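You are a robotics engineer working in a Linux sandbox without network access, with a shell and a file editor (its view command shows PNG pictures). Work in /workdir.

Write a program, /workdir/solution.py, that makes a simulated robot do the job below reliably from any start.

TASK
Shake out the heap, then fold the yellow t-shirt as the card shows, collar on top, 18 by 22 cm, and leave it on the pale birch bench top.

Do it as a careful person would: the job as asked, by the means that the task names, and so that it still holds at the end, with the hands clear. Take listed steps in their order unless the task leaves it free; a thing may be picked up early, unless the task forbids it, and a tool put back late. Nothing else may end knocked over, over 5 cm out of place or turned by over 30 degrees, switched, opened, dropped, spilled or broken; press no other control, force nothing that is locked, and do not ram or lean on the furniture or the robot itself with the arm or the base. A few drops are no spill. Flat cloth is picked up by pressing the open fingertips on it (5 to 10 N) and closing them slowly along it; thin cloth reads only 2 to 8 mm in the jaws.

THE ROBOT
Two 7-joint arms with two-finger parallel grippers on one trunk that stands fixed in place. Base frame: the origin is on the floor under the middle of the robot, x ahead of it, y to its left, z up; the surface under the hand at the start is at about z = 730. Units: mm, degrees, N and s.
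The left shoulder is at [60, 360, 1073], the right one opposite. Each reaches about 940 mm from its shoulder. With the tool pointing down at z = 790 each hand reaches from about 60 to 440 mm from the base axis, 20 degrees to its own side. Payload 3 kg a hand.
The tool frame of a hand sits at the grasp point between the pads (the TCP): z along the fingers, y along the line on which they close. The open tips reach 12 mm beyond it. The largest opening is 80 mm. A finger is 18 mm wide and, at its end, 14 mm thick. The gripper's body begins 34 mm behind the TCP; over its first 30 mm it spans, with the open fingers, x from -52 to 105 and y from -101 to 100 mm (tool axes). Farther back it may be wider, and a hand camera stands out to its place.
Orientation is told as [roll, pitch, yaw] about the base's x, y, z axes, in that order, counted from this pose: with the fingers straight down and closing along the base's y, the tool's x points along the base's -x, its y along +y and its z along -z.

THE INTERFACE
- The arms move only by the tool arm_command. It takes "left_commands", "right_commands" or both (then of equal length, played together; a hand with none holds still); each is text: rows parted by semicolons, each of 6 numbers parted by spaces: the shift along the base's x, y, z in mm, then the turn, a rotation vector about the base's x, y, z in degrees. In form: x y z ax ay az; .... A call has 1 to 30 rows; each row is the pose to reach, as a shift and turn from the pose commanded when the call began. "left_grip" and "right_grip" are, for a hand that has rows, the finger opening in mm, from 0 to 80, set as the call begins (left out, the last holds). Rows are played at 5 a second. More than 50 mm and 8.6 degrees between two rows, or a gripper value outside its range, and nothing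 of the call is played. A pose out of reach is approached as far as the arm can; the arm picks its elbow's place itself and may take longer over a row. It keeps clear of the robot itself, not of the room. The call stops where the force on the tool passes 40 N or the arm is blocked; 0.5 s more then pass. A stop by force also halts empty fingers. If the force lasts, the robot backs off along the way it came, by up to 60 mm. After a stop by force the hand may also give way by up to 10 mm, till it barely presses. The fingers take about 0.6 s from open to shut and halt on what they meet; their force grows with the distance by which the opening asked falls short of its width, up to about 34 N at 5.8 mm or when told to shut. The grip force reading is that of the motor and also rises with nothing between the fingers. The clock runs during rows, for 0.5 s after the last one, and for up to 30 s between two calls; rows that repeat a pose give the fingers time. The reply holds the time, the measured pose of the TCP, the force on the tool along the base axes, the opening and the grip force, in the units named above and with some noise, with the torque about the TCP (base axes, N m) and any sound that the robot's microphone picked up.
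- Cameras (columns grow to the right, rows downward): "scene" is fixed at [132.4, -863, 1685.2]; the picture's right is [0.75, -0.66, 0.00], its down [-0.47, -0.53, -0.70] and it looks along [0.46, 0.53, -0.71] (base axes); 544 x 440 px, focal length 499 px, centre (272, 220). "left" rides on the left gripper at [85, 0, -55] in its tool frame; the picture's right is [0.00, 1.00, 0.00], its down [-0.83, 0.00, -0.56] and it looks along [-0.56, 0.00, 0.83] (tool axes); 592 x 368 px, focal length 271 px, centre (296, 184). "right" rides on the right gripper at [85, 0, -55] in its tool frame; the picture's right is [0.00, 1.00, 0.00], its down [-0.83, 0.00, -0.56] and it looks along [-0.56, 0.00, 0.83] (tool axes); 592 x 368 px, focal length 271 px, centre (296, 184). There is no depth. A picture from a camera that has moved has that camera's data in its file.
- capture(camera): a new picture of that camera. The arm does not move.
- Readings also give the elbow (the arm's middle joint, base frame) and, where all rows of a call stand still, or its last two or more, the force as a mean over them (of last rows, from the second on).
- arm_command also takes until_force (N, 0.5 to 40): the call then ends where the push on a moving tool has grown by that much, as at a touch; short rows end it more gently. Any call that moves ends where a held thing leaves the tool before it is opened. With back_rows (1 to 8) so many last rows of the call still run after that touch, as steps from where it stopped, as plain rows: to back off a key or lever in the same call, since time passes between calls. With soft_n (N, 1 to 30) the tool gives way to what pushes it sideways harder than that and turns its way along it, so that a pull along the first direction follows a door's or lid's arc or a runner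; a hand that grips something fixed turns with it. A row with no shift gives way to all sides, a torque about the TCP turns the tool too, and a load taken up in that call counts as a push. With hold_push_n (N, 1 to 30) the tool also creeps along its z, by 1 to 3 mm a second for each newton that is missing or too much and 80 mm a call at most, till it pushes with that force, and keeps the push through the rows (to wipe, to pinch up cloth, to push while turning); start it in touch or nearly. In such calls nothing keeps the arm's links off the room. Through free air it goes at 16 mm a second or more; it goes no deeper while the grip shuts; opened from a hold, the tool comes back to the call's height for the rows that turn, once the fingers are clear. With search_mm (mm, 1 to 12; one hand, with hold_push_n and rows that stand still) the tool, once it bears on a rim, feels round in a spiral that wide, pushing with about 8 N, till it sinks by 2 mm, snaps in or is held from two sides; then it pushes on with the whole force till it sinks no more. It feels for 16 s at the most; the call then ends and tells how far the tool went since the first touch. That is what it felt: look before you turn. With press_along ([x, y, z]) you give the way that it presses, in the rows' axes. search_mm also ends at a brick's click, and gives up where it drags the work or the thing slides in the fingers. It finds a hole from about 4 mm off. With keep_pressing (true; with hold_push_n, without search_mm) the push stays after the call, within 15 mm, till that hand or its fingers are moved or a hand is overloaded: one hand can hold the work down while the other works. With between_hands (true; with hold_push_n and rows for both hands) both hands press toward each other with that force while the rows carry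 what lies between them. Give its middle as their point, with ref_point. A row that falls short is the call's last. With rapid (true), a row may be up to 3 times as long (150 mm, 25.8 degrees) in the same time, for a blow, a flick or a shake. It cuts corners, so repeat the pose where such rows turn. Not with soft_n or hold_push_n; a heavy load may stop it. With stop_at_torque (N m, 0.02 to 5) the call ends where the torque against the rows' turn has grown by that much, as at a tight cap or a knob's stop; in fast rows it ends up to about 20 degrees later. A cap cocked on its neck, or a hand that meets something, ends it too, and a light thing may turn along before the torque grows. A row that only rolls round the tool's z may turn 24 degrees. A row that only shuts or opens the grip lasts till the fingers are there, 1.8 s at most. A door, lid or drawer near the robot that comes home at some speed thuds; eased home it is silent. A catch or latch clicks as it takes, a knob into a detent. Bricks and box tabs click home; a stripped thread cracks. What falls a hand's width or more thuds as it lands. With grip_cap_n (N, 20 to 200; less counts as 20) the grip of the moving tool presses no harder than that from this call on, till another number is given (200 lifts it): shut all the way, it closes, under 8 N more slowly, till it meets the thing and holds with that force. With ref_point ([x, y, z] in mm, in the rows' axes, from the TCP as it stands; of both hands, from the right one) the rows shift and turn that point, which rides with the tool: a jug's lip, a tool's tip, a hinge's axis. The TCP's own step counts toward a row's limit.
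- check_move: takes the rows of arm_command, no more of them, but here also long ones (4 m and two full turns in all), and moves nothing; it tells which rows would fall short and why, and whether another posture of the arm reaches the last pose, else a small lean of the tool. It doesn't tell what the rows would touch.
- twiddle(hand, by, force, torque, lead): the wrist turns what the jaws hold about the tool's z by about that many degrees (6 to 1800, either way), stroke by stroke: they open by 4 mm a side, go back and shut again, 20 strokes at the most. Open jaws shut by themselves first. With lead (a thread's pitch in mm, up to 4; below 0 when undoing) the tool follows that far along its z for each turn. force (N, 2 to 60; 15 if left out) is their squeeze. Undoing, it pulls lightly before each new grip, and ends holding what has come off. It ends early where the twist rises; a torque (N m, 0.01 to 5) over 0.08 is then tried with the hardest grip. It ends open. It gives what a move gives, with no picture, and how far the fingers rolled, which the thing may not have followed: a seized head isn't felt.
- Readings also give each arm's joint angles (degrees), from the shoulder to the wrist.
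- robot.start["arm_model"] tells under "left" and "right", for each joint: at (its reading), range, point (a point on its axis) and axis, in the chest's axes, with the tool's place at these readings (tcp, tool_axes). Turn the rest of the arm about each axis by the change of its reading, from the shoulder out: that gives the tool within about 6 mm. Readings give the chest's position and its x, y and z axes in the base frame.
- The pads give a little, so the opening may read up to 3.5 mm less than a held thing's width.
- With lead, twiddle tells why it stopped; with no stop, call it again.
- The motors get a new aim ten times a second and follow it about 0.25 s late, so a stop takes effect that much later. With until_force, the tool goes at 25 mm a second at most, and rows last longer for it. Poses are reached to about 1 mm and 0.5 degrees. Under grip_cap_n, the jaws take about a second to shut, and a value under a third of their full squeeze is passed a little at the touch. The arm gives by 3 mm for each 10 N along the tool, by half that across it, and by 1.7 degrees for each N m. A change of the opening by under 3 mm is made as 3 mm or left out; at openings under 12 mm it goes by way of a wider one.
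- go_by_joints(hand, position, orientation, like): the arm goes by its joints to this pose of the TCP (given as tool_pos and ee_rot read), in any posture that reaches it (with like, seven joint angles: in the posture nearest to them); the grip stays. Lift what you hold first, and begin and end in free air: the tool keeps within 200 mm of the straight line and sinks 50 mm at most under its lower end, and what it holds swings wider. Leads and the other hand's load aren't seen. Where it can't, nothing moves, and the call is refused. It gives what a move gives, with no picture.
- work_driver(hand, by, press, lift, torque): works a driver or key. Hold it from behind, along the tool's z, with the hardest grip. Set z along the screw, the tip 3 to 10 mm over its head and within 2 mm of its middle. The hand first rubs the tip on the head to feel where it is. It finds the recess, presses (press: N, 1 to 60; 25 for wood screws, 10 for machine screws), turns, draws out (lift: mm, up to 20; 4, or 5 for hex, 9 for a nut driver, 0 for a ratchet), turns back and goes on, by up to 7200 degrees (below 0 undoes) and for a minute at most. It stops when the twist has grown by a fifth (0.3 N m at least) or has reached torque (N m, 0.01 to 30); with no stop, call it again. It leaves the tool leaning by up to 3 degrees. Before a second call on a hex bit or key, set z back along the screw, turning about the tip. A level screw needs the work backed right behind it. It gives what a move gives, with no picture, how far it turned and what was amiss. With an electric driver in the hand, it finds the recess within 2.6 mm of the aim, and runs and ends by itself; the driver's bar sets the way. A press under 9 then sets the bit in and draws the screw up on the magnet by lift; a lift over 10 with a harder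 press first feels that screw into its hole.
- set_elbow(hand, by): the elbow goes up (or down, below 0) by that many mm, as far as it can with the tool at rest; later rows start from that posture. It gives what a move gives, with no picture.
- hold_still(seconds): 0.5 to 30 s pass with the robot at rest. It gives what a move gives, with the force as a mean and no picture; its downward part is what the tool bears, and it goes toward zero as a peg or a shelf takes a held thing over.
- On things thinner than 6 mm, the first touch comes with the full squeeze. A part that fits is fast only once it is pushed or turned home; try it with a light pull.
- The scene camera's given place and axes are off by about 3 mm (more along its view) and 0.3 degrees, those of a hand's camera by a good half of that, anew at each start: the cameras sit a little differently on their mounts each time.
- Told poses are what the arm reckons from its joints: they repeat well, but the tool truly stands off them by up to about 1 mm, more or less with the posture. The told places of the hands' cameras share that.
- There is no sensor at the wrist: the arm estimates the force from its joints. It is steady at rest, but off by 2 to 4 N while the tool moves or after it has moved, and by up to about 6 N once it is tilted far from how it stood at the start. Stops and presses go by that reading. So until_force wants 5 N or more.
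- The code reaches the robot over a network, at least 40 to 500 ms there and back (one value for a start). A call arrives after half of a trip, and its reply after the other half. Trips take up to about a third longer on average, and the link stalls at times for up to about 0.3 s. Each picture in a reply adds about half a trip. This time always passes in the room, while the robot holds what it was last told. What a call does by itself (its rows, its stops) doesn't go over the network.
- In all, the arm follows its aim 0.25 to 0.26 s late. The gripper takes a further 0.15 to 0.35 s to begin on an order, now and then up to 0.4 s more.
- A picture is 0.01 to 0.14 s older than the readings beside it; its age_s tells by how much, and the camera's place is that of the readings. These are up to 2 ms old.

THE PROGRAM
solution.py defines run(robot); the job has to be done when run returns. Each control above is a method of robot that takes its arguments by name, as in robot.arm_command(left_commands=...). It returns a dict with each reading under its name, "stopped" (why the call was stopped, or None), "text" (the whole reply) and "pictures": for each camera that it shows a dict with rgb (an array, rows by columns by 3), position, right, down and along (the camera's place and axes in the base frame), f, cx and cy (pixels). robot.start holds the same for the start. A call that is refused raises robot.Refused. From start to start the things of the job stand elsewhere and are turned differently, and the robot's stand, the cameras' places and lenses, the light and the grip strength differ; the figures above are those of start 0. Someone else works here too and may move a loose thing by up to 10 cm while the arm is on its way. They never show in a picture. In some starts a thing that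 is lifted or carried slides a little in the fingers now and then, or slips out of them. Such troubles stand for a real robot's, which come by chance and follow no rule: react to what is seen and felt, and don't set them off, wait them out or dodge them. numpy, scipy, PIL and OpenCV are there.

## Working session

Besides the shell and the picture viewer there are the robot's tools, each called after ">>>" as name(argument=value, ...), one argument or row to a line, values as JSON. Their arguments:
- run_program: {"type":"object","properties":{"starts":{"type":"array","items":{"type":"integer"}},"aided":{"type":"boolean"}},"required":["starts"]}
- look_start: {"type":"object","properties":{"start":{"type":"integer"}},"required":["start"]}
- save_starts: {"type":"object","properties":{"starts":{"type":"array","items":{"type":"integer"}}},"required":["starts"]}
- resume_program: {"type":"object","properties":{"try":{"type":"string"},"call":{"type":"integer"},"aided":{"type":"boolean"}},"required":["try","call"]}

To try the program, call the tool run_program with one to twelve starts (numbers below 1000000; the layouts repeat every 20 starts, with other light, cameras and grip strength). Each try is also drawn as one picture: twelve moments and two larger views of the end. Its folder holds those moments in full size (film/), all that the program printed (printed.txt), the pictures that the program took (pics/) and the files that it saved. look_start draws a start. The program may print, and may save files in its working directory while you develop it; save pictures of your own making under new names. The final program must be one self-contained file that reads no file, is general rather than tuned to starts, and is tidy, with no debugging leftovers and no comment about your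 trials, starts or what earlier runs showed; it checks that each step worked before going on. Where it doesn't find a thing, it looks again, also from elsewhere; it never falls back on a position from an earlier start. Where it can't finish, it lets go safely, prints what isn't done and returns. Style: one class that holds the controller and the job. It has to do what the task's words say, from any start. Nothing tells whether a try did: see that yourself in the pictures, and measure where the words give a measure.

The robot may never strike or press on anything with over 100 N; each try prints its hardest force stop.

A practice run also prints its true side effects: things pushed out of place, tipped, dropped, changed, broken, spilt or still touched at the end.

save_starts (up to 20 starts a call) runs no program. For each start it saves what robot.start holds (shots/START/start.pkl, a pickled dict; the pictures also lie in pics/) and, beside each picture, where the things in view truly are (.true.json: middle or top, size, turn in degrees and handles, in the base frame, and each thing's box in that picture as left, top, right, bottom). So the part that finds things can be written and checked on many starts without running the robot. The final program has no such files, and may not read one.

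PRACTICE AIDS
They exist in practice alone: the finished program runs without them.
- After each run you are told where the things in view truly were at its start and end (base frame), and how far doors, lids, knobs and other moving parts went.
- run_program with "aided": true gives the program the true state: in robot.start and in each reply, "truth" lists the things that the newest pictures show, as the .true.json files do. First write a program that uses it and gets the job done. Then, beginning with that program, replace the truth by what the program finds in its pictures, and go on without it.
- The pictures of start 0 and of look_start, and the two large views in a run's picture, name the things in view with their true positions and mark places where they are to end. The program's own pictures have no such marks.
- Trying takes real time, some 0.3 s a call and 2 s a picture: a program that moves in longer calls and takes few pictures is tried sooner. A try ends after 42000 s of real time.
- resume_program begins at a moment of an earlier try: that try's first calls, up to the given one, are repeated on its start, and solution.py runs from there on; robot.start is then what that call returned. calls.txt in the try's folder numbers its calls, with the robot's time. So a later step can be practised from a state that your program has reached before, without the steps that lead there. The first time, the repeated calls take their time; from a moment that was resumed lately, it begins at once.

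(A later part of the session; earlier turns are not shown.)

```bash
cd /workdir; cat dev/core.py
```

```text
"""Shake out a heaped t-shirt, spread it face down, fold it as the card shows and turn it over."""
from types import SimpleNamespace

import cv2
import numpy as np
from scipy import ndimage, optimize
from scipy.spatial.transform import Rotation

SIDE = {"left": 1, "right": -1}
OTHER = {"left": "right", "right": "left"}

# One half of the shirt's pattern in mm: (out from the middle, up from the hem).
HEM, ARMPIT, CUFF_LOW, CUFF_TOP = (161, 0), (163, 252), (200, 238), (250, 320)
SHOULDER, NECK, NAPE = (143, 393), (54, 436), (0, 422)
HALF = [HEM, ARMPIT, CUFF_LOW, CUFF_TOP, SHOULDER, NECK]
PATTERN = np.array(HALF + [NAPE] + [(-u, v) for u, v in HALF[::-1]], float)

# The map is the bench seen from above: rows run toward the robot, columns to its right.
MAP_CORNER = np.array([800.0, 540.0])
MAP_SHAPE = (390, 760)
MAP_STEP = 1.5

TIP = 13.0  # from the TCP to where the fingertips bear
PRESS = 7.0
WIDTH, LENGTH = 180.0, 220.0
HEM_PLACE = 278.0  # where the hem is laid, ahead of the robot


def unit(v):
    return np.asarray(v, float) / np.linalg.norm(v)


def normal(v):
    return np.array([-v[1], v[0]])


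def heading(v):
    return np.degrees(np.arctan2(v[1], v[0]))


def direction(degrees):
    return np.array([np.cos(np.radians(degrees)), np.sin(np.radians(degrees))])


def turn(roll=0.0, pitch=0.0, yaw=0.0):
    return Rotation.from_euler("xyz", [roll, pitch, yaw], degrees=True)


def yellowness(image):
    red, green, blue = np.moveaxis(np.log(image + 4), -1, 0)
    return np.minimum(red, green) - blue


def largest(mask):
    labels, _ = ndimage.label(mask)
    return labels == 1 + np.argmax(np.bincount(labels.ravel(), minlength=2)[1:])


class Mishap(Exception):
    """A step did not come out as it should."""


class ShirtFolder:
    def __init__(self, robot):
        self.robot = robot
        self.state = robot.start
        self.bench = 730.0
        self.yellow_from = dict.fromkeys(SIDE, 0.45)

    # ------------------------------------------------------------------ moving

    def place(self, hand):
        return np.array(self.state[hand + "_tool_pos"], float)

    def attitude(self, hand):
        return turn(*self.state[hand + "_ee_rot"])

    def above(self, xy, height):
        """The TCP's place with the fingertips that high over a point of the bench."""
        return np.array([xy[0], xy[1], self.bench + TIP + height])

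    def command(self, **arguments):
        self.state = self.robot.arm_command(**arguments)

    def move(self, ways, grip=None, step=48.0, **options):
        """Lead each hand through its list of (place, attitude); None keeps the last one."""
        rapid = step > 50
        swing = 20.0 if rapid else 8.0
        rows = {hand: [(self.place(hand), self.attitude(hand))] for hand in ways}
        for goals in zip(*ways.values()):
            legs = {}
            for hand, (place, attitude) in zip(ways, goals):
                p, r = rows[hand][-1]
                legs[hand] = (p, r, np.zeros(3) if place is None else place - p,
                              np.zeros(3) if attitude is None else (attitude * r.inv()).as_rotvec())
            count = int(np.ceil(max(max(np.linalg.norm(shift) / step, np.degrees(np.linalg.norm(spin)) / swing, 1)
                                    for _, _, shift, spin in legs.values())))
            for hand, (p, r, shift, spin) in legs.items():
                rows[hand] += [(p + shift * k / count, Rotation.from_rotvec(spin * k / count) * r)
                               for k in range(1, count + 1)]
        for first in range(1, len(rows[hand]), 30):
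            arguments = dict(options, rapid=True) if rapid else dict(options)
            for hand in ways:
                p0, r0 = self.place(hand), self.attitude(hand)
                arguments[hand + "_commands"] = "; ".join(
                    " ".join(f"{x:.2f}" for x in [*(p - p0), *(r * r0.inv()).as_rotvec(degrees=True)])
                    for p, r in rows[hand][first:first + 30])
                if grip is not None:
                    arguments[hand + "_grip"] = grip
            self.command(**arguments)
            if options:
                continue
            if self.state["stopped"]:
                raise Mishap(f"a move was stopped: {self.state['stopped']}")
            if any(np.linalg.norm(self.place(h) - rows[h][:first + 30][-1][0]) > 25 for h in ways):
                raise Mishap("a move fell short")

    @staticmethod
    def closing_along(hand, line, facing=0.0):
        """Fingers down and closing along this line, with the camera rather on the hand's own side."""
        middle = facing - 40 * SIDE[hand]
        return turn(yaw=(heading(line) - middle) % 180 - 90 + middle)

    def overhead(self, hand, xy, height):
        """A place over that point, but no nearer to the shoulder than the arm can fold."""
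        shoulder = np.array([60, 360 * SIDE[hand]])
        return self.above(shoulder + unit(xy - shoulder) * max(np.linalg.norm(xy - shoulder), 345), height)

    @staticmethod
    def near_first(places):
        """The hands in groups that may move together: one behind the other, they go in turn."""
        hands = sorted(places, key=lambda hand: places[hand][0])
        return [[hand] for hand in hands] if places[hands[-1]][0] - places[hands[0]][0] > 150 else [hands]

    def pinch(self, edges, bite=20, opening=26, facing=0.0, thick=0):
        """Take the cloth at each hand's (point of an edge, outward direction); tell how far in each one took it.

        The inner fingertip is pressed on the cloth, a bite from the edge, and draws it against the outer one.
        A hand that comes up empty tries again farther in.
        """
        attitudes = {h: self.closing_along(h, outward, facing) for h, (_, outward) in edges.items()}
        spots = {h: edge - (bite - opening / 2) * outward for h, (edge, outward) in edges.items()}
        for group in self.near_first(spots):
            self.move({h: [(self.overhead(h, spots[h], 140), attitudes[h]), (self.above(spots[h], 40 + thick), None)]
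                       for h in group}, grip=opening, step=100)
        bites = {}
        for deeper in (0, 12, 20):
            for hand in spots:
                bites[hand] = bite + deeper
                outward = edges[hand][1]
                spots[hand] = self.edge_below(hand, outward) - (bites[hand] - opening / 2) * outward
            self.move({h: [(self.above(p, height + thick), attitudes[h]) for height in (25, 12, 4)]
                       for h, p in spots.items()})
            self.press_and_close(spots)
            spots = {h: p for h, p in spots.items() if self.state[h + "_width"] < 1.5}
            if not spots:
                return bites
            opening += 4
            self.move({h: [(self.above(p, 40 + thick), None)] for h, p in spots.items()}, step=15)
            self.move({h: [(None, None)] * 2 for h in spots}, grip=opening)
        raise Mishap("the cloth would not be picked up")

    def press_and_close(self, hands):
        for _ in range(4):
            self.move({h: [(None, None)] * 4 for h in hands}, hold_push_n=PRESS)
            if all(self.state[h + "_wrist_force"][2] > 0.55 * PRESS for h in hands):
                break
        self.move({h: [(None, None)] for h in hands}, grip=0, hold_push_n=PRESS)
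        if self.state["stopped"]:
            self.move({h: [(None, None)] for h in hands}, grip=0)

    def check_hold(self, hands):
        for hand in hands:
            if self.state[hand + "_width"] < 0.8:
                raise Mishap(f"the {hand} hand holds no cloth")

    def let_go(self, strokes, opening=30):
        """Open the fingers and leave with each hand's stroke, which brushes the edge that it held flat."""
        ends = {h: self.place(h) + [*stroke, 0] for h, stroke in strokes.items()}
        self.move({h: [(None, None)] * 4 + [((self.place(h) + end) / 2, None), (end, None), (end + [0, 0, 35], None),
                                            (self.overhead(h, end[:2], 100), None)]
                   for h, end in ends.items()}, grip=opening)

    # ------------------------------------------------------------------ seeing

    @staticmethod
    def to_bench(cells):
        return MAP_CORNER - np.asarray(cells, float) * MAP_STEP

    def viewpoint(self, x, y, height):
        """The pose that has the hand's camera look down from there, past its fingers."""
        attitude = turn(pitch=23)
        return np.array([x, y, self.bench + height]) - attitude.apply([-85, 0, 55]), attitude

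    @staticmethod
    def project(picture, points):
        rays = points - picture["position"]
        scale = picture["f"] / np.maximum(rays @ picture["along"], 1)
        return (np.float32(picture["cx"] - 0.5 + scale * (rays @ picture["right"])),
                np.float32(picture["cy"] - 0.5 + scale * (rays @ picture["down"])))

    def edge_below(self, hand, outward):
        """A close look at where the cloth ends under a hand, on the line along which its fingers close."""
        picture = self.robot.capture(camera=hand)["pictures"][hand]
        offsets = np.arange(-35, 30)
        line = self.place(hand)[:2] + offsets[:, None] * outward
        columns, rows = self.project(picture, np.insert(line, 2, self.bench + 4, axis=1)[None])
        colours = cv2.remap(cv2.blur(np.float32(picture["rgb"]), (3, 7)), columns, rows, cv2.INTER_LINEAR)[0]
        cloth = largest(yellowness(colours) > self.yellow_from[hand])
        if cloth.sum() < 6:
            raise Mishap(f"there is no cloth under the {hand} hand")
        return line[cloth][-1]

    def photograph(self, hand):
        """A picture from a hand's camera, blackened where its open fingers hide the bench."""
        picture = dict(self.robot.capture(camera=hand)["pictures"][hand])
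        tips = self.place(hand) + self.attitude(hand).apply([[-12, -35, -15], [-12, 35, -15]])
        columns, rows = np.int32(self.project(picture, tips))
        picture["rgb"] = np.maximum(picture["rgb"], 1)
        picture["rgb"][rows[0]:, :columns[0]] = 0
        picture["rgb"][rows[1]:, columns[1]:] = 0
        return picture

    def rectify(self, picture, height):
        """The picture drawn on the map, for things that high over the bench, and where it is valid."""
        points = np.dstack([self.to_bench(np.moveaxis(np.indices(MAP_SHAPE), 0, -1)),
                            np.full(MAP_SHAPE, self.bench + height)])
        columns, rows = self.project(picture, points)
        valid = cv2.remap(np.float32(picture["rgb"][..., 0] > 0), columns, rows, cv2.INTER_LINEAR) > 0.999
        return cv2.remap(np.float32(picture["rgb"]), columns, rows, cv2.INTER_LINEAR), valid

    def segment(self, image, valid, hand):
        smooth = cv2.GaussianBlur(image, (0, 0), 0.7)
        blueness = np.log((smooth[..., 2] + 4) / (smooth[..., 0] + 4))
        self.yellow_from[hand] = np.percentile(yellowness(smooth)[valid], 40) + 0.3
        yellow = ndimage.binary_opening(valid & (yellowness(smooth) > self.yellow_from[hand]), np.ones((3, 3)))
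        cloth = largest(yellow)
        motif = ndimage.binary_opening(valid & (blueness > np.median(blueness[valid]) + 0.75), np.ones((3, 3)))
        motif &= ndimage.distance_transform_edt(~cloth) * MAP_STEP < 40
        seam = ndimage.binary_closing(cloth | motif, iterations=3) & ndimage.binary_dilation(motif, iterations=4)
        cloth = ndimage.binary_fill_holes(cloth | seam)
        return SimpleNamespace(image=image, valid=valid, cloth=cloth,
                               points=self.to_bench(np.argwhere(cloth)), motif=self.to_bench(np.argwhere(motif)))

    def park(self, hands=tuple(SIDE)):
        """Take empty hands up and aside, the farther one first, by their joints, which sets the elbows upright."""
        for hand in sorted(hands, key=lambda h: -self.place(h)[0]):
            self.state = self.robot.go_by_joints(
                hand=hand, position=self.above((470, 330 * SIDE[hand]), 400).tolist(),
                orientation=[0, 0, -30 * SIDE[hand]], like=[4, -26, 0, 135, 0, 72, -26])

    def look(self, hand="right", x=490, y=0, height=570):
        """Map the shirt from above."""
        self.move({hand: [self.viewpoint(x, y, height)]}, grip=80, step=110)
        return self.segment(*self.rectify(self.photograph(hand), 3), hand)

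    def survey(self):
        self.park()
        view = self.look()
        self.park(["right"])
        return view

    @staticmethod
    def fold_pattern(angle, offset):
        """The pattern folded along a line: the part that stays and the part that is turned over."""
        across = direction(angle)
        beyond = (PATTERN - PATTERN.mean(0)) @ across - offset
        stays, turned = [], []
        for p, q, a, b in zip(PATTERN, np.roll(PATTERN, -1, 0), beyond, np.roll(beyond, -1)):
            if a > 0:
                turned.append(p - 2 * a * across)
            else:
                stays.append(p)
            if (a > 0) != (b > 0):
                stays.append(p + (q - p) * a / (a - b))
                turned.append(stays[-1])
        return [np.array(part) for part in (stays, turned) if part]

    def fit(self, view, folded=True):
        """Explain the outline as the pattern, lying flat or folded along one line."""
        shrink = 3
        target = cv2.resize(np.uint8(view.cloth[:, :-1]) * 255, None, fx=1 / shrink, fy=1 / shrink,
                            interpolation=cv2.INTER_AREA)
        target = cv2.blur(target, (3, 3))

        def lay(points, x, y, yaw):
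            return np.array([x, y]) + points @ np.array([-normal(direction(yaw)), direction(yaw)])

        def draw(parts, *pose):
            canvas = np.zeros_like(target)
            for part in parts:
                cells = ((MAP_CORNER - lay(part, *pose)) / MAP_STEP - (shrink - 1) / 2) / shrink
                cv2.fillPoly(canvas, [np.int32(np.round(cells[:, ::-1] * 16))], 255, cv2.LINE_8, 4)
            return canvas

        def misfit(parts, *pose):
            return cv2.norm(cv2.blur(draw(parts, *pose), (3, 3)), target, cv2.NORM_L1) / total

        total = max(float(target.sum()), 1.0)
        folds = [(0, 400)]
        if folded:
            folds += [(angle, offset) for angle in range(0, 360, 15) for offset in (0, 40, 80, 130)]
        guesses = []
        for fold in folds:
            parts = self.fold_pattern(*fold)
            home = self.to_bench(np.array(MAP_SHAPE) / 2) - lay(np.vstack(parts).mean(0), 0, 0, 90)
            middle = self.to_bench(np.argwhere(draw(parts, *home, 90)).mean(0) * shrink + 1) - home
            poses = [(*(view.points.mean(0) - lay(middle, 0, 0, yaw)), yaw) for yaw in range(0, 360, 15)]
            guesses.append(min((misfit(parts, *pose), pose + fold) for pose in poses))
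        results = [optimize.minimize(lambda q: misfit(self.fold_pattern(*q[3:]), *q[:3]), guess, method="Nelder-Mead",
                                     options={"initial_simplex": guess + np.vstack([np.zeros(5), np.diag([15, 15, 6, 6, 15])]),
                                              "xatol": 0.3, "fatol": 1e-3, "maxfev": 300})
                   for _, guess in guesses[:1] + sorted(guesses[1:])[:8]]
        best = results[0] if results[0].fun < 0.22 else min(results, key=lambda result: result.fun)
        pose, (angle, offset) = best.x[:3], best.x[3:]
        parts = [np.float32(lay(part, *pose)) for part in self.fold_pattern(angle, offset)]

        def locate(point):
            """Where a point of the pattern lies, whether it is turned over and how clear it is of other layers."""
            beyond = max((point - PATTERN.mean(0)) @ direction(angle) - offset, 0)
            place = lay(point - 2 * beyond * direction(angle), *pose)
            others = parts[:1] if beyond else parts[1:]
            return SimpleNamespace(place=place, turned=beyond > 0, clear=min(
                [-cv2.pointPolygonTest(part, tuple(place), True) for part in others], default=np.inf))

        return SimpleNamespace(misfit=best.fun, flat_misfit=results[0].fun, parts=parts, locate=locate, q=best.x)

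    @staticmethod
    def tip_near(view, guess, outward, radius=60):
        """The point of the cloth near the guess that stands out farthest that way."""
        distance = np.linalg.norm(view.points - guess, axis=1)
        near = view.points[distance < distance.min() + radius]
        return near[np.argmax(near @ outward)]

    @staticmethod
    def pointing(view, tip):
        """A tip of the cloth with the way that it points."""
        return tip, unit(tip - view.points[np.linalg.norm(view.points - tip, axis=1) < 45].mean(0) + 1e-3)

    @staticmethod
    def edge_from(view, point, outward):
        """Where the cloth ends on the way outward through that point, with that way."""
        offsets = view.points - point
        passed = offsets[abs(offsets @ normal(outward)) < 3] @ outward
        if not len(passed):
            raise Mishap("an edge of the shirt is not where it should be")
        return point + passed.max() * outward, outward

    def measure(self, view, body, weights=(0.5, 0.5)):
        """The frame of a shirt that lies lengthwise, from its two sides over that stretch from the near end."""
        along = np.array([1.0, 0.0])
        for _ in range(3):
            u, v = view.points @ normal(along), view.points @ along
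            near = np.percentile(v, 0.5) - 1
            levels = near + np.arange(*body, 5)
            if levels[-1] > v.max():
                raise Mishap("the shirt is shorter than it should be")
            sides = np.array([[u[abs(v - level) < 2].min(), u[abs(v - level) < 2].max()] for level in levels])
            slope = np.polyfit(levels, sides @ weights, 1)[0]
            middle = np.median(sides @ weights)
            origin = near * along + middle * normal(along)
            frame = SimpleNamespace(origin=origin, along=along, u=u - middle, v=v - near, sides=sides - middle)
            along = unit(along + slope * normal(along))
        frame.at = lambda u, v: frame.origin + u * normal(frame.along) + v * frame.along
        return frame

    # ------------------------------------------------------------------ shaking out and spreading

    def reaching(self, hand, place, attitude):
        """That pose, with the fingers leant outward as far as the arm needs to get there."""
        offset = np.array(place, float) - [60, 360 * SIDE[hand], 1073]
        for lean in np.radians(np.arange(0, 61, 3)):
            wrist = (np.linalg.norm(offset[:2]) - 207 * np.sin(lean) - 88 * np.cos(lean),
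                     offset[2] + 207 * np.cos(lean) - 88 * np.sin(lean))
            if np.hypot(*wrist) < 695:
                break
        axis = np.append(-normal(unit(offset[:2])), 0)
        return np.array(place, float), Rotation.from_rotvec(lean * axis) * attitude

    def shake(self, hands):
        self.move({h: [(self.place(h) - [0, 0, drop], None) for drop in (110, 110, 0, 0) * 2 + (0,)] for h in hands},
                  step=140)
        self.check_hold(hands)

    def trail(self, hand):
        """Lift the shirt with one hand, shake it and draw it out on the bench toward that hand's side."""
        side = SIDE[hand]
        grasp = turn(yaw=-60 * side)
        self.move({hand: [self.reaching(hand, self.above((490, 0), 610), grasp)],
                   OTHER[hand]: [(self.above((440, -385 * side), 230), turn(yaw=30 * side))]}, step=80)
        self.shake([hand])
        self.move({hand: [self.reaching(hand, self.above((480, y * side), height), turn(yaw=-yaw * side))
                          for y, height, yaw in ((-120, 540, 60), (120, 280, 30), (370, 50, 0))]})
        self.check_hold([hand])

    def carry(self, stations, splay, stretch=0.0, step=48.0):
        """Carry what both hands hold through (middle, height, facing) stations."""
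        half = (np.linalg.norm((self.place("left") - self.place("right"))[:2]) + stretch) / 2
        self.move({h: [self.reaching(h, self.above(middle + s * half * direction(facing + 90), height),
                                     turn(yaw=facing - splay * s)) for middle, height, facing in stations]
                   for h, s in SIDE.items()}, step=step)
        self.check_hold(SIDE)

    def hang(self, over, height, splay, facing=0.0, stretch=0.0):
        """Lift what both hands hold to hang over that point."""
        left, right = self.place("left")[:2], self.place("right")[:2]
        middle, first = (left + right) / 2, heading(-normal(left - right))
        self.carry([(middle + (over - middle) * k, height * k, first + (facing - first) * min(1.4 * k, 1))
                    for k in np.linspace(0.1, 1, 7)], splay, stretch, step=100)

    def lay_down(self, drop, start, end, splay=0.0, stretch=0.0):
        """Hang the shirt, which drops that far, between the hands, shake it and draw it toward the robot."""
        self.hang(np.array([start, 0]), drop + 110, splay, stretch=stretch)
        self.shake(SIDE)
        self.carry([((start + (end - start) * k, 0), 12 + drop * (1 - k), 0) for k in np.linspace(0, 1, 15)]
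                   + [((end, 0), 5, 0)], splay)
        self.let_go({h: 24 * direction((90 + splay) * s) for h, s in SIDE.items()})

    def lay_hem(self):
        start, end, drop, mode = 748, HEM_PLACE + self.BITE, 425, self.next_mode()
        line = lambda heights: [((end + (start - end) * (z - 12) / drop, 0), z, 0) for z in heights]
        if mode == 4:
            self.carry(line([60, 200, 380]), 90, self.STRETCH)
            self.carry(line([320, 320, 380, 380, 310, 310, 370, 370, 300]), 90, step=120)
            self.carry(line([12]) + [((end, 0), 5, 0)], 90)
        else:
            self.hang(np.array([start, 0]), drop + (110 if mode != 3 else 30), 90, stretch=self.STRETCH)
            if mode != 3:
                self.shake(SIDE)
            if mode == 1:
                self.carry(line([437, 300]), 90)
                self.carry(line([380, 380, 310, 310, 370, 370, 300]), 90, step=120)
                self.carry(line([12]) + [((end, 0), 5, 0)], 90)
            elif mode == 2:
                self.carry(line([437, 437, 120, 40, 12]) + [((end, 0), 5, 0)], 90, step=120)
            elif mode == 3:
                self.carry(line([437, 437, 437, 437, 12]) + [((end, 0), 5, 0)], 90, step=30)
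            else:
                self.carry(line([437, 12]) + [((end, 0), 5, 0)], 90)
        self.let_go(dict.fromkeys(SIDE, (-24, 0)))

    def shake_out(self, view):
        """Hand the shirt over, each time to the point that hung lowest, and lay it out between the last two."""
        tip = view.points[np.argmin(np.linalg.norm((view.points - (700, 0)) * [1, 0.3], axis=1))]
        hand = "left" if tip[1] > 0 else "right"
        self.pinch({hand: self.pointing(view, tip)}, bite=44, opening=50, thick=15)
        for again in (True, False):
            self.trail(hand)
            holder, hand = hand, OTHER[hand]
            view = self.look(hand, 480, 30 * SIDE[hand], 540)
            tip = view.points[np.argmax(np.linalg.norm(view.points - self.place(holder)[:2], axis=1))]
            self.pinch({hand: self.pointing(view, tip)}, bite=self.TIP_BITE, opening=self.TIP_BITE + 12)
            if again:
                self.let_go({holder: (0, 0)}, 80)
        self.lay_down(320, 730, 385, stretch=-20)

    def take_hem(self, view, middle, up, turn_over):
        """Take the hem by both corners."""
        edges = []
        for s in (1, -1):
            corner = self.tip_near(view, middle + s * HEM[0] * normal(up), s * normal(up) - up)
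            edges.append(self.edge_from(view, corner - s * 15 * normal(up), -up))
        self.pinch(dict(zip(SIDE, edges[::-1] if turn_over else edges)), self.BITE, self.BITE + 6,
                   facing=heading(-up if turn_over else up))

    def change_hands(self):
        """Set the hem down pointing at the robot, and take each corner with the other hand."""
        self.carry([((430, 10), 130, 0), ((500, 20), 460, 0), ((490, 20), 460, 30), ((480, 30), 460, 60),
                    ((480, 55), 460, 78), ((480, 65), 450, 82), ((480, 75), 440, 85), ((480, 95), 400, 90),
                    ((480, 110), 170, 90), ((480, -50), 12, 90), ((480, -50), 5, 90)], 90, step=40)
        self.let_go(dict.fromkeys(SIDE, (0, -20)))
        self.take_hem(self.survey(), np.array([480, -65]), direction(90), turn_over=True)

    def sleeve_tip(self, view, frame, side):
        return self.tip_near(view, frame.at(side * CUFF_TOP[0], CUFF_TOP[1]), side * normal(frame.along))

    def spread(self):
        """Work the shirt until it lies open and face down, with the collar away from the robot."""
        for _ in range(self.ROUNDS):
            view = self.survey()
            lie = self.fit(view)
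            hems, cuffs = ([lie.locate(np.array(point) * [s, 1]) for s in (1, -1)] for point in (HEM, CUFF_TOP))
            face_up = len(view.motif) * MAP_STEP ** 2 > 1500
            try:
                if lie.misfit > 0.25:
                    self.shake_out(view)
                elif min(hem.clear for hem in hems) > 40 and hems[0].turned == hems[1].turned:
                    middle = (hems[0].place + hems[1].place) / 2
                    up = unit(normal(hems[1].place - hems[0].place))
                    up *= np.sign(up @ (view.points.mean(0) - middle))
                    if lie.flat_misfit < 0.22 and not face_up and abs(heading(up)) < 15 and middle[0] < 330:
                        return view
                    self.take_hem(view, middle, up, turn_over=up[0] < 0)
                    if face_up and up[0] > 0:
                        self.change_hands()
                    self.lay_hem()
                else:
                    middle = view.points.mean(0)
                    tips = sorted((self.tip_near(view, cuff.place, cuff.place - middle) for cuff in cuffs),
                                  key=lambda tip: -tip[1])
                    self.pinch({h: self.pointing(view, tip) for h, tip in zip(SIDE, tips)}, 30, 38)
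                    self.lay_down(325, 720, 360, stretch=-30)
            except Mishap as mishap:
                self.recover(mishap)
        raise Mishap("the shirt would not lie open")

    def recover(self, mishap):
        """Set down whatever is still held."""
        print(f"Trying again: {mishap}")
        holding = [h for h in SIDE if 0.8 < self.state[h + "_width"] < 20]
        if len(holding) == 1 and self.place(holding[0])[2] > self.bench + 40:
            self.park([OTHER[holding[0]]])
            self.trail(holding[0])
        self.move({h: [(None, None)] * 3 for h in SIDE}, grip=60)
        self.move({h: [(self.place(h) + [0, 0, 40], None)] for h in SIDE})

    # ------------------------------------------------------------------ folding

    def swing(self, goals, low):
        """Carry each hand in an arch to its goal, to end that high over the bench."""
        ways = {}
        for hand, goal in goals.items():
            start = self.place(hand)[:2]
            rise = self.RISE * np.linalg.norm(goal - start) / 2
            ways[hand] = [(self.above(start + (goal - start) * (1 - np.cos(np.pi * k)) / 2,
                                      2 + rise * np.sin(np.pi * k) + (low[hand] - 2) * k), None)
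                          for k in np.linspace(0, 1, 17)[1:]]
        self.move(ways)
        self.check_hold(goals)

    def fold_side(self, view, frame, side, line, taper):
        """Fold one side with its sleeve over the back, along the line that far from the middle."""
        out = side * normal(frame.along)
        sleeve_hand = "left" if side > 0 else "right"
        corner = self.tip_near(view, frame.at(side * HEM[0], 0), out - frame.along)
        edges = {OTHER[sleeve_hand]: self.edge_from(view, corner + 15 * frame.along, out),
                 sleeve_hand: self.edge_from(view, self.sleeve_tip(view, frame, side) - self.CUFF * frame.along, out)}
        bites = self.pinch(edges, self.BITE, self.BITE + 6)
        goals = {h: edge - (2 * ((edge - frame.origin) @ out - line) - bites[h] - 8) * out for h, (edge, _) in edges.items()}
        goals[OTHER[sleeve_hand]] -= 2 * taper * out
        goals[sleeve_hand] -= self.DV * frame.along
        self.swing(goals, {OTHER[sleeve_hand]: 9, sleeve_hand: 13 if side > 0 else 19})
        self.let_go(dict.fromkeys(SIDE, -26 * out))

    def take_end(self, view, frame, half, bite, opening, thick):
        """Take the near end, that far to each side of its middle."""
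        return self.pinch({h: self.edge_from(view, frame.at(s * half, 100), -frame.along) for h, s in SIDE.items()},
                          bite, opening, thick=thick)

    def fold_hem(self, view, frame):
        """Draw the strip straight and fold its hem up to the collar."""
        draw, half = 25, np.ptp(frame.sides[0]) / 2 - 17
        bites = self.take_end(view, frame, half, 24, 32, 4)
        self.move({h: [(self.above(frame.at(s * half, bites[h] - 16 - draw), 8), None)] for h, s in SIDE.items()}, step=12)
        self.swing({h: frame.at(s * half, frame.v.max() - draw + self.OVER - bites[h] - 22) for h, s in SIDE.items()},
                   dict.fromkeys(SIDE, 16))
        self.let_go(dict.fromkeys(SIDE, 24 * frame.along))

    def turn_over(self, view, frame):
        """Lift the folded shirt by its crease and lay it down on its other face."""
        self.take_end(view, frame, np.ptp(frame.sides[0]) / 2 - 22, self.END_BITE, self.END_BITE + 10, 8)
        x = frame.origin[0]
        self.carry([((x, 0), height, 0) for x, height in ((x, 60), (x - 20, 150), (400, 215), (385, 215), (395, 200),
                                                          (430, 178), (600, 28), (615, 13))], 90, step=self.SPEED)
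        self.let_go(dict.fromkeys(SIDE, (30, 0)), 36)
```

```bash
cd /workdir; cat dev/r2.py dev/hooks.py dev/tail.py dev/mk.sh dev/sum.py dev/stereo.py dev/lib.py
```

```text
def prof(b, tag, fr):
    b.say('  ' + tag, 'L', round(fr.v.max()), 'w', np.round(np.ptp(fr.sides, axis=1)[np.linspace(0, len(fr.sides) - 1, 5).astype(int)]), 'u', round(fr.u.min()), round(fr.u.max()), np.round(fr.origin), round(heading(fr.along), 1))

def closeup(b, view):
    c = view.points.mean(0)
    for dy in (-60, 60, 0):
        b.move({'right': [b.viewpoint(c[0] - 15, c[1] + dy, 330)]}, grip=80, step=110)
        b.robot.hold_still(seconds=0.5)
        p = b.photograph('right')
    view = b.segment(*b.rectify(p, 10), 'right')
    b.park(['right'])
    return view

def folds(b, view):
    fr = b.measure(view, (40, 215)); prof(b, 'FLAT', fr)
    b.fold_side(view, fr, 1, 91, b.TAPER)
    view = b.survey()
    fr = b.measure(view, (20, 390), (0, 1)); prof(b, 'HALF', fr)
    b.fold_side(view, fr, -1, 170, 2 * b.TAPER)
    view = b.survey()
    fr = b.measure(view, (20, 390)); prof(b, 'STRIP', fr)
    b.fold_hem(view, fr)
    view = b.survey()
    fr = b.measure(view, (20, 180)); prof(b, 'PACK', fr)
    b.turn_over(view, fr)
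    view = closeup(b, b.survey())
    prof(b, 'DONE', b.measure(view, (35, 195)))

def run(robot):
    b = Dev(robot)
    b.ROUNDS = 7
    b.BITE = 20
    b.TIP_BITE = 24
    b.STRETCH = 6
    b.RISE = 0.82
    b.TAPER = (7, 13)[START % 2]
    b.CUFF = (5, 25)[START // 2 % 2]
    b.DV = (0, 10)[START // 4 % 2]
    b.OVER = 8
    b.END_BITE = (22, 30)[START // 3 % 2]
    b.SPEED = (30, 48)[START // 6 % 2]
    modes = iter([START % 4, (START + 1) % 4, (START + 2) % 4, (START + 3) % 4] * 5)
    def nm():
        b.mode = next(modes); b.count += 1; b.say('  MODE', b.mode); return b.mode
    b.count = 0; b.next_mode = nm
    view = b.spread()
    for k in range(7):
        fr = b.measure(view, (40, 215))
        b.say('  SLEEVES', b.mode, round(fr.u.max()), round(-fr.u.min()), round(fr.v.max()))
        if b.count >= 4:
            if min(fr.u.max(), -fr.u.min()) > 230 or b.count >= 6: break
            modes = iter([4])
        b.take_hem(view, fr.origin, fr.along, False); b.lay_hem()
        view = b.spread()
    folds(b, view)

import os, time, pickle
START = int(os.getcwd().split('start')[-1].split('_')[0]) if 'start' in os.getcwd() else 0
def px(p): return tuple(int(round(v)) for v in ((MAP_CORNER - np.array(p[:2])) / MAP_STEP)[::-1])

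class Count:
    def __init__(self, robot, dev): self.r = robot; self.d = dev; self.start = robot.start; self.Refused = robot.Refused
    def __getattr__(self, name):
        def f(**k):
            self.d.n += 1
            r = getattr(self.r, name)(**k); self.d.truth(r)
            if name == 'go_by_joints': self.d.say(f"[{self.d.n} t={r['t']}] joints", k['hand'], r['stopped'])
            return r
        return f

class Dev(ShirtFolder):
    def __init__(self, robot):
        robot = Count(robot, self)
        super().__init__(robot)
        self.t0 = time.time(); self.n = 0; self.f = open('log.txt', 'w'); self.tr = None; self.im = None
        if 'left_tool_pos' not in self.state:
            self.state = robot.hold_still(seconds=0.5)
    def say(self, *a): print(*a, file=self.f, flush=True)
    def truth(self, s):
        for t in s.get('truth') or []:
            if 'shirt' in t['name']: self.tr = t
    def command(self, **a):
        import inspect
        goal = {h: self.place(h) + [float(v) for v in a[h + '_commands'].split(';')[-1].split()[:3]] for h in SIDE if h + '_commands' in a}
        super().command(**a)
        s = self.state; self.truth(s)
        tag = '<'.join([f.function for f in inspect.stack()[1:6] if f.function not in ('move', 'both', 'command', 'run', '_run', '<module>')][:2])
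        self.say(f"[{self.n} {time.time()-self.t0:.0f}s t={s['t']}] {tag} {'STOP' if s.get('stopped') else ''}", *[
            f"| {h[0]} {np.round(s[h+'_tool_pos']).astype(int).tolist()} {np.round(s[h+'_ee_rot']).astype(int).tolist()} F{s[h+'_wrist_force'][2]} w{s[h+'_width']} e{np.round(s[h+'_elbow']).astype(int).tolist()} j3={s[h+'_joint angles'][2]:.0f} j7={s[h+'_joint angles'][6]:.0f}".replace(', ', ',')
            + (f" SHORT{np.linalg.norm(g - self.place(h)):.0f}" if np.linalg.norm(g - self.place(h)) > 8 and 'hold_push_n' not in a else '') for h, g in goal.items()])
        extra = [l for l in s['text'].split('\n') if l and not l.startswith(('t:', 'left_', 'right_', 'chest')) and 'joints allow' not in l]
        if extra: self.say('     NOTE', extra)
    def photograph(self, hand):
        p = super().photograph(hand)
        return p
    def segment(self, image, valid, *a, **k):
        v = super().segment(image, valid, *a, **k)
        self.im = np.uint8(np.clip(image, 0, 255))[..., ::-1].copy(); self.name = f'o{self.n:03d}.png'
        cv2.imwrite(f'raw{self.n:03d}.png', np.maximum(self.im, 1) * valid[..., None])
        if self.tr:
            for c, col in zip(self.tr['own_corners'] + [self.tr['neck']], [(0, 0, 255)] * 2 + [(255, 0, 0)] * 2 + [(255, 0, 255)]):
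                cv2.circle(self.im, px(c), 2, col, -1)
            self.say(f'  LOOK {self.n} top', self.tr['top_z'], 'open', self.tr['lies_open'], np.array(self.tr['own_corners']).astype(int).tolist(), self.tr['neck'], 'C', np.array(self.tr['corners']).astype(int).tolist(), self.tr['centre'])
        cv2.imwrite(self.name, self.im)
        return v
    def fit(self, view, *a, **k):
        F = super().fit(view, *a, **k)
        self.say(f'  FIT {int(self.name[1:4]) + 1}', round(F.misfit, 3), round(F.flat_misfit, 3), 'motif', len(view.motif))
        for p in F.parts: cv2.polylines(self.im, [np.int32([px(q) for q in p])], True, (0, 0, 255))
        cv2.imwrite(self.name, self.im)
        return F
    def pinch(self, edges, bite=20, opening=26, **k):
        if self.im is not None:
            for p, d in edges.values():
                cv2.line(self.im, px(p - d * bite), px(p + d * (opening - bite)), (0, 130, 0), 1)
            cv2.imwrite(self.name, self.im)
        self.edges = edges
        r = super().pinch(edges, bite, opening, **k)
        if max(r.values()) > bite: self.say('  RETRY', self.n, r)
        return r
    def edge_below(self, hand, outward):
        e = super().edge_below(hand, outward); self.say('  EDGE', self.n, hand, round((e - self.edges[hand][0]) @ outward)); return e
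    def recover(self, m):
        self.say('  MISHAP', self.n, m); super().recover(m)

_run = run
def run(robot):
    import traceback
    try: _run(robot)
    except Exception as e:
        open('err.txt', 'w').write(traceback.format_exc()); print('ERR', repr(e)[:200])
#!/bin/bash
cd /workdir; cat dev/core.py dev/hooks.py "$@" dev/tail.py > solution.py; python3 -m py_compile solution.py
#!/usr/bin/env python3
import sys,glob,re,os
key=lambda s:[int(t) if t.isdigit() else t for t in re.split(r'(\d+)',s)]
pat=sys.argv[2] if len(sys.argv)>2 else None
for d in sorted(glob.glob(f'/workdir/runs/{sys.argv[1]}*'),key=key):
    t=open(d+'/log.txt').read(); L=t.split('\n')
    ey=[int(m) for m in re.findall(r'\| l [^|]*? e\[-?\d+,(-?\d+)',t)]
    ids=lambda w:[l.split()[0][1:] for l in L if l.startswith('[') and w in l][:6]
    print('==',os.path.basename(d),'ey',max(ey+[0]),re.findall(r'^\[.*?\]',t,re.M)[-1],'short',*ids('SHORT'),'stop',*ids('STOP'))
    if pat:
        for l in [l for l in L if re.search(pat,l)][:int(os.environ.get('N',12))]: print(re.sub(r' e\[[^|]*','',l)[:int(os.environ.get('W',140))])
"""stereo.py RUNDIR... : height map of the packet from the last three right pictures -> tmp/a.png"""
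exec(open('/workdir/dev/lib.py').read())
def P(f):
    j, rgb = pic(f); return dict({k: np.array(v) for k, v in j.items()}, rgb=np.float32(rgb))
def stereo(ps):
    c = ps[-1]['position'][:2] + [15, 0]; N = 280
    xy = c + N / 2 - np.moveaxis(np.indices((N, N)), 0, -1)
    def warp(p, h, im=None):
        u, v = B.project(p, np.dstack([xy, 730 + h + np.zeros((N, N))])); return cv2.remap(p['rgb'] if im is None else im, u, v, cv2.INTER_CUBIC)
    G = []
    for p in ps:
        g = np.log(p['rgb'][..., :2].mean(2) + 8); g = cv2.GaussianBlur(g, (0, 0), 0.8) - cv2.GaussianBlur(g, (0, 0), 4)
        G.append(g / np.sqrt(cv2.GaussianBlur(g * g, (0, 0), 4) + 1e-5))
    H = np.arange(-4, 56, 1.0); C = []
    for h in H:
        w = np.array([warp(p, h, g) for p, g in zip(ps, G)]); C.append(cv2.GaussianBlur(w.var(0), (0, 0), 6))
    Z = ndimage.median_filter(H[np.argmin(C, 0)], 7)
    thr = np.percentile(yellowness(ps[-1]['rgb']), 40) + 0.3
    def sil(h):
        m = np.ones((N, N), bool)
        for p in ps:
            im = cv2.GaussianBlur(np.clip(warp(p, h), 0, 255), (0, 0), 1)
            m &= ndimage.binary_fill_holes(ndimage.binary_closing((yellowness(im) > thr) | (im[..., 2] > 1.6 * im[..., 0] + 5), iterations=3))
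        return m
    M = sil(3) | sil(8) | sil(13); l, n = ndimage.label(M); M = l == l[N // 2, N // 2]
    return np.clip(warp(ps[-1], 10), 0, 255), Z, M
if __name__ == '__main__':
    out = []
    for d in sys.argv[1:]:
        im, Z, M = stereo([P(f) for f in sorted(glob.glob(d + '/pics/*right.png'))[-3:]])
        inner = ndimage.binary_erosion(M, iterations=8); outer = ~ndimage.binary_dilation(M, iterations=15)
        rect = cv2.minAreaRect(np.float32(np.argwhere(M)[:, ::-1])); w, l = sorted(rect[1])
        top = re.findall(r'top (\d+)', open(d + '/log.txt').read()) if glob.glob(d + '/log.txt') else []
        print(d[5:], f'rect {w:.0f}x{l:.0f} fill {M.sum() / w / l:.2f} bench {np.median(Z[outer]):.0f} z10/50/99', np.percentile(Z[inner], [10, 50, 99]), 'true top', int(top[-1]) - 730 if top else '')
        im = np.uint8(np.clip(im * 215 / np.percentile(im, 97), 0, 255))[..., ::-1].copy(); cv2.polylines(im, [np.int32(cv2.boxPoints(rect))], True, (0, 0, 255))
        cv2.putText(im, d[5:], (3, 12), 0, .42, (255, 0, 0), 1)
        out.append(np.vstack([im, cv2.applyColorMap(np.uint8(np.clip(Z * 255 / 45, 0, 255)), cv2.COLORMAP_TURBO) * M[..., None]]))
    k = min(6, len(out)); out += [out[0] * 0] * (-len(out) % k)
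    cv2.imwrite('/workdir/tmp/a.png', np.vstack([np.hstack(out[i:i + k]) for i in range(0, len(out), k)]))
import sys, glob, re, json, cv2, numpy as np
exec(open('/workdir/dev/core.py').read())
class R0: start = {}
B = ShirtFolder(R0)
def load(f):
    im = cv2.imread(f); return B.segment(np.float32(im[..., ::-1]), im[..., 0] > 0, 'right')
def pic(f):
    j = json.load(open(f[:-4] + '.json')); return j, cv2.imread(f)[..., ::-1]
```

```bash
cd /workdir; python3 dev/sum.py 013 'SLEEVES' | cut -c1-200
```

```text
== 013_start24 ey 370 [249 t=574.5] short stop
  SLEEVES 1 249 224 418
  SLEEVES 2 204 201 435
  SLEEVES 3 202 213 435
  SLEEVES 4 189 204 420
  SLEEVES 4 186 207 417
== 013_start25 ey 368 [236 t=469.4] short stop
  SLEEVES 2 249 240 433
  SLEEVES 3 214 189 433
  SLEEVES 0 211 194 431
  SLEEVES 4 220 203 414
  SLEEVES 4 209 209 411
== 013_start26 ey 370 [191 3454s t=445.9] short stop
== 013_start27 ey 369 [201 t=417.9] short stop
  SLEEVES 3 235 232 439
  SLEEVES 0 200 210 437
  SLEEVES 1 216 210 436
  SLEEVES 2 195 209 436
  SLEEVES 4 197 206 412
  SLEEVES 4 208 212 415
== 013_start28 ey 369 [241 t=539.7] short stop
  SLEEVES 1 205 199 430
  SLEEVES 2 201 201 431
  SLEEVES 3 202 202 433
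  SLEEVES 4 204 205 420
  SLEEVES 4 206 204 419
== 013_start29 ey 368 [214 t=470.0] short stop
  SLEEVES 1 217 197 428
  SLEEVES 2 242 196 434
  SLEEVES 3 220 200 434
  SLEEVES 0 238 202 436
  SLEEVES 4 183 208 423
  SLEEVES 4 186 239 422
== 013_start30 ey 370 [229 t=476.6] short stop
  SLEEVES 3 249 203 436
  SLEEVES 0 200 209 435
  SLEEVES 1 206 210 432
  SLEEVES 4 229 208 424
  SLEEVES 4 232 210 415
== 013_start31 ey 368 [206 t=437.9] short stop
  SLEEVES 3 224 236 436
  SLEEVES 0 225 200 437
  SLEEVES 1 205 200 433
  SLEEVES 2 191 204 433
  SLEEVES 4 206 197 427
  SLEEVES 4 196 206 422
== 013_start32 ey 368 [229 t=451.7] short stop
  SLEEVES 1 190 231 416
  SLEEVES 2 201 207 437
  SLEEVES 3 202 208 437
  SLEEVES 4 195 203 417
  SLEEVES 4 188 205 415
== 013_start33 ey 434 [132 1867s t=248.7] short 53 67 69 84 86 99 stop 53 69
== 013_start34 ey 369 [213 t=392.4] short stop
  SLEEVES 2 224 241 436
  SLEEVES 3 224 243 438
  SLEEVES 0 197 196 438
  SLEEVES 1 204 192 430
  SLEEVES 4 202 197 427
  SLEEVES 4 204 200 418
== 013_start35 ey 368 [217 t=416.4] short stop
  SLEEVES 3 230 239 441
  SLEEVES 0 246 199 442
  SLEEVES 1 223 206 431
  SLEEVES 2 205 199 436
  SLEEVES 4 222 198 427
  SLEEVES 4 219 198 423
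```

```bash
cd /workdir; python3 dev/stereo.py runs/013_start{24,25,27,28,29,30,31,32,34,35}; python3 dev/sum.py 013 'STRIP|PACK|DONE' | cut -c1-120
```

```text
013_start24 rect 198x232 fill 0.86 bench 5 z10/50/99 [17. 26. 55.] true top 44
013_start25 rect 222x233 fill 0.84 bench 6 z10/50/99 [15. 22. 48.] true top 37
013_start27 rect 192x230 fill 0.87 bench 10 z10/50/99 [21. 26. 40.] true top 39
013_start28 rect 186x230 fill 0.86 bench -1 z10/50/99 [15. 24. 45.] true top 37
013_start29 rect 203x232 fill 0.86 bench 4 z10/50/99 [17. 23. 32.] true top 35
013_start30 rect 225x227 fill 0.82 bench 11 z10/50/99 [19. 27. 41.] true top 43
013_start31 rect 209x234 fill 0.84 bench 8 z10/50/99 [19. 26. 35.] true top 38
013_start32 rect 204x229 fill 0.84 bench 18 z10/50/99 [24. 29. 48.] true top 43
013_start34 rect 243x256 fill 0.82 bench 7 z10/50/99 [13. 23. 55.] true top 35
013_start35 rect 205x224 fill 0.84 bench 7 z10/50/99 [24. 30. 40.] true top 39
== 013_start24 ey 370 [249 t=574.5] short stop
  STRIP L 435 w [156. 165. 167. 170. 174.] u -85 93 [264.  12.] 1.4
  PACK L 214 w [173. 170. 173. 175. 176.] u -89 90 [447.  16.] 4.4
  DONE L 224 w [194. 183. 179. 173. 173.] u -95 100 [434.  -8.] 3.4
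== 013_start25 ey 368 [236 t=469.4] short stop
  STRIP L 434 w [158. 161. 162. 164. 171.] u -84 96 [264.  27.] -3.3
  PACK L 215 w [168. 168. 173. 173. 174.] u -87 87 [450.  17.] -0.6
  DONE L 226 w [219. 213. 198. 182. 170.] u -109 113 [416.  -3.] 0.7
== 013_start26 ey 370 [191 3454s t=445.9] short stop
== 013_start27 ey 369 [201 t=417.9] short stop
  STRIP L 435 w [150. 156. 161. 162. 161.] u -82 84 [271.  22.] -1.2
  PACK L 217 w [167. 167. 168. 168. 158.] u -85 86 [455.  21.] -2.0
  DONE L 218 w [189. 188. 180. 168. 171.] u -96 96 [438.  -9.] 0.8
== 013_start28 ey 369 [241 t=539.7] short stop
  STRIP L 433 w [161. 167. 162. 158. 149.] u -83 84 [275.  20.] 0.7
  PACK L 214 w [167. 165. 167. 167. 162.] u -84 84 [464.  27.] 0.5
  DONE L 218 w [176. 180. 170. 161. 162.] u -91 91 [447.  -1.] 1.2
== 013_start29 ey 368 [214 t=470.0] short stop
  STRIP L 437 w [150. 159. 165. 170. 171.] u -85 90 [264.  21.] -0.6
  PACK L 210 w [167. 168. 173. 173. 170.] u -87 87 [456.  16.] 2.6
  DONE L 219 w [198. 192. 182. 174. 170.] u -99 101 [435.  -5.] 2.7
== 013_start30 ey 370 [229 t=476.6] short stop
  STRIP L 438 w [164. 171. 171. 167. 156.] u -87 87 [267.  11.] 2.2
  PACK L 220 w [179. 170. 170. 167. 167.] u -88 91 [458.  12.] 3.2
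  DONE L 231 w [212. 210. 195. 179. 174.] u -108 111 [425.  -1.] 1.1
== 013_start31 ey 368 [206 t=437.9] short stop
  STRIP L 434 w [152. 161. 164. 156. 150.] u -82 82 [271.  34.] -0.2
  PACK L 216 w [166. 162. 161. 155. 152.] u -83 84 [460.  33.] -0.3
  DONE L 229 w [197. 201. 195. 182. 168.] u -105 102 [418.  -7.] 3.0
== 013_start32 ey 368 [229 t=451.7] short stop
  STRIP L 435 w [162. 164. 161. 161. 165.] u -82 91 [268.  10.] -0.8
  PACK L 219 w [165. 168. 168. 167. 164.] u -85 86 [460.  11.] -0.2
  DONE L 219 w [198. 195. 183. 171. 167.] u -100 102 [431.   7.] -2.6
== 013_start33 ey 434 [132 1867s t=248.7] short 53 67 69 84 86 99 stop 53 69
== 013_start34 ey 369 [213 t=392.4] short stop
  STRIP L 432 w [164. 175. 174. 173. 172.] u -89 88 [274.  12.] -3.7
  PACK L 221 w [176. 178. 178. 178. 176.] u -91 90 [455.   0.] -5.0
  DONE L 240 w [230. 238. 245. 221. 185.] u -127 126 [420. -16.] 4.6
== 013_start35 ey 368 [217 t=416.4] short stop
  STRIP L 438 w [153. 164. 162. 164. 168.] u -84 91 [262.  29.] 1.1
  PACK L 223 w [170. 169. 170. 169. 167.] u -86 87 [449.  34.] 4.2
  DONE L 213 w [200. 189. 179. 171. 170.] u -104 99 [442.   4.] -0.6
```

View /workdir/tmp/a.png

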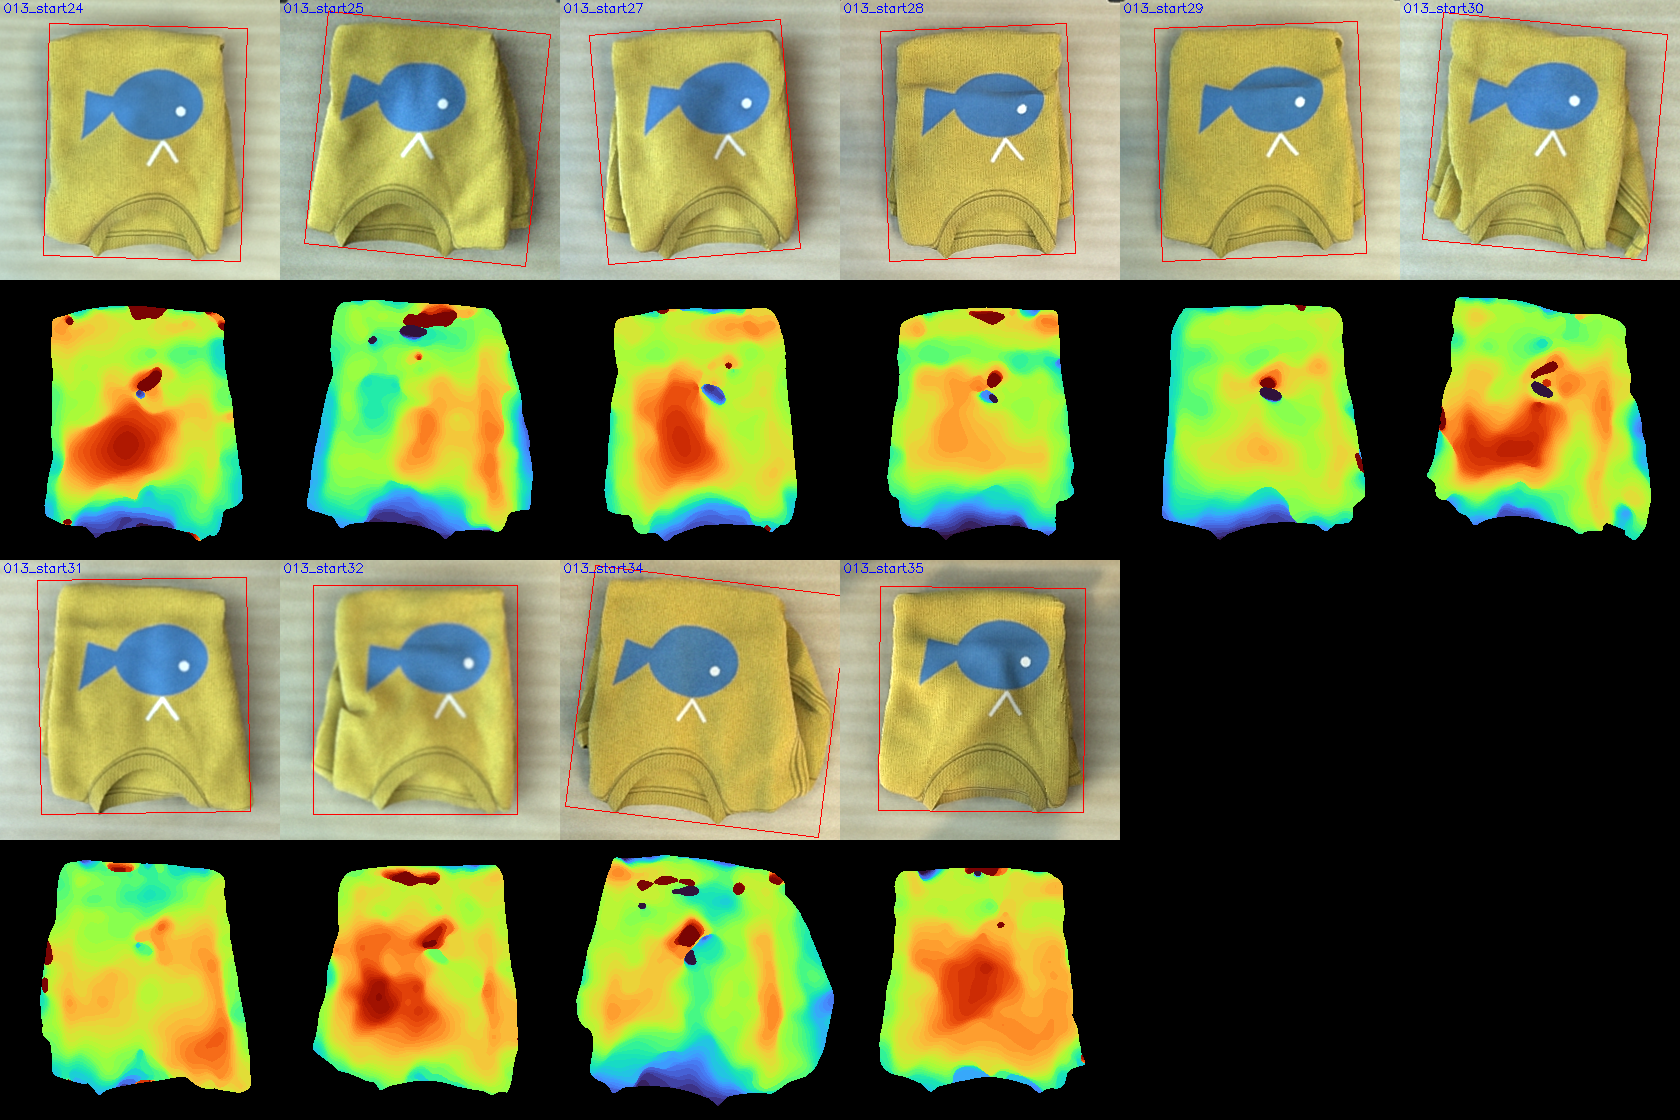

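```bash
cd /workdir; cat dev/fitpics.sh; bash dev/fitpics.sh 013 6 27 34 35 2>&1 | tail -3
```

```text
#!/bin/bash
# fitpics.sh RUN cols starts... : maps at each FIT, one row a start
R=$1; C=$2; shift; shift
python3 - $R $C "$@" <<'P'
import sys,subprocess,cv2,numpy as np
R,C=sys.argv[1],int(sys.argv[2]); F=[]
cv2.imwrite('/workdir/tmp/0.png',np.zeros((390,760,3),'u1'))
for s in sys.argv[3:]:
    d=f'runs/{R}_start{s}'; L=[l.split() for l in open(d+'/log.txt') if 'FIT' in l]
    print(s,' | '.join(' '.join(l[1:4]) for l in L))
    f=[f'{d}/o{int(l[1])-1:03d}.png' for l in L][1:]; F+=f+['tmp/0.png']*(-len(f)%C)
subprocess.run(['python3','dev/mont.py',str(C),str(min(1700//C,230)),'crop=150,10,570,385']+F)
P
27 5 1.619 4.174 | 41 0.048 0.449 | 55 0.068 0.068 | 72 0.072 0.072 | 89 0.075 0.075 | 104 0.078 0.078 | 120 0.137 0.137 | 135 0.139 0.139
34 5 1.671 4.271 | 40 0.075 0.526 | 56 0.058 0.446 | 71 0.069 0.069 | 85 0.07 0.07 | 100 0.091 0.091 | 117 0.114 0.114 | 132 0.112 0.112 | 147 0.122 0.122
35 5 1.615 4.165 | 41 0.078 0.509 | 57 0.049 0.394 | 71 0.07 0.07 | 86 0.06 0.06 | 104 0.073 0.073 | 119 0.071 0.071 | 135 0.094 0.094 | 151 0.1 0.1
```

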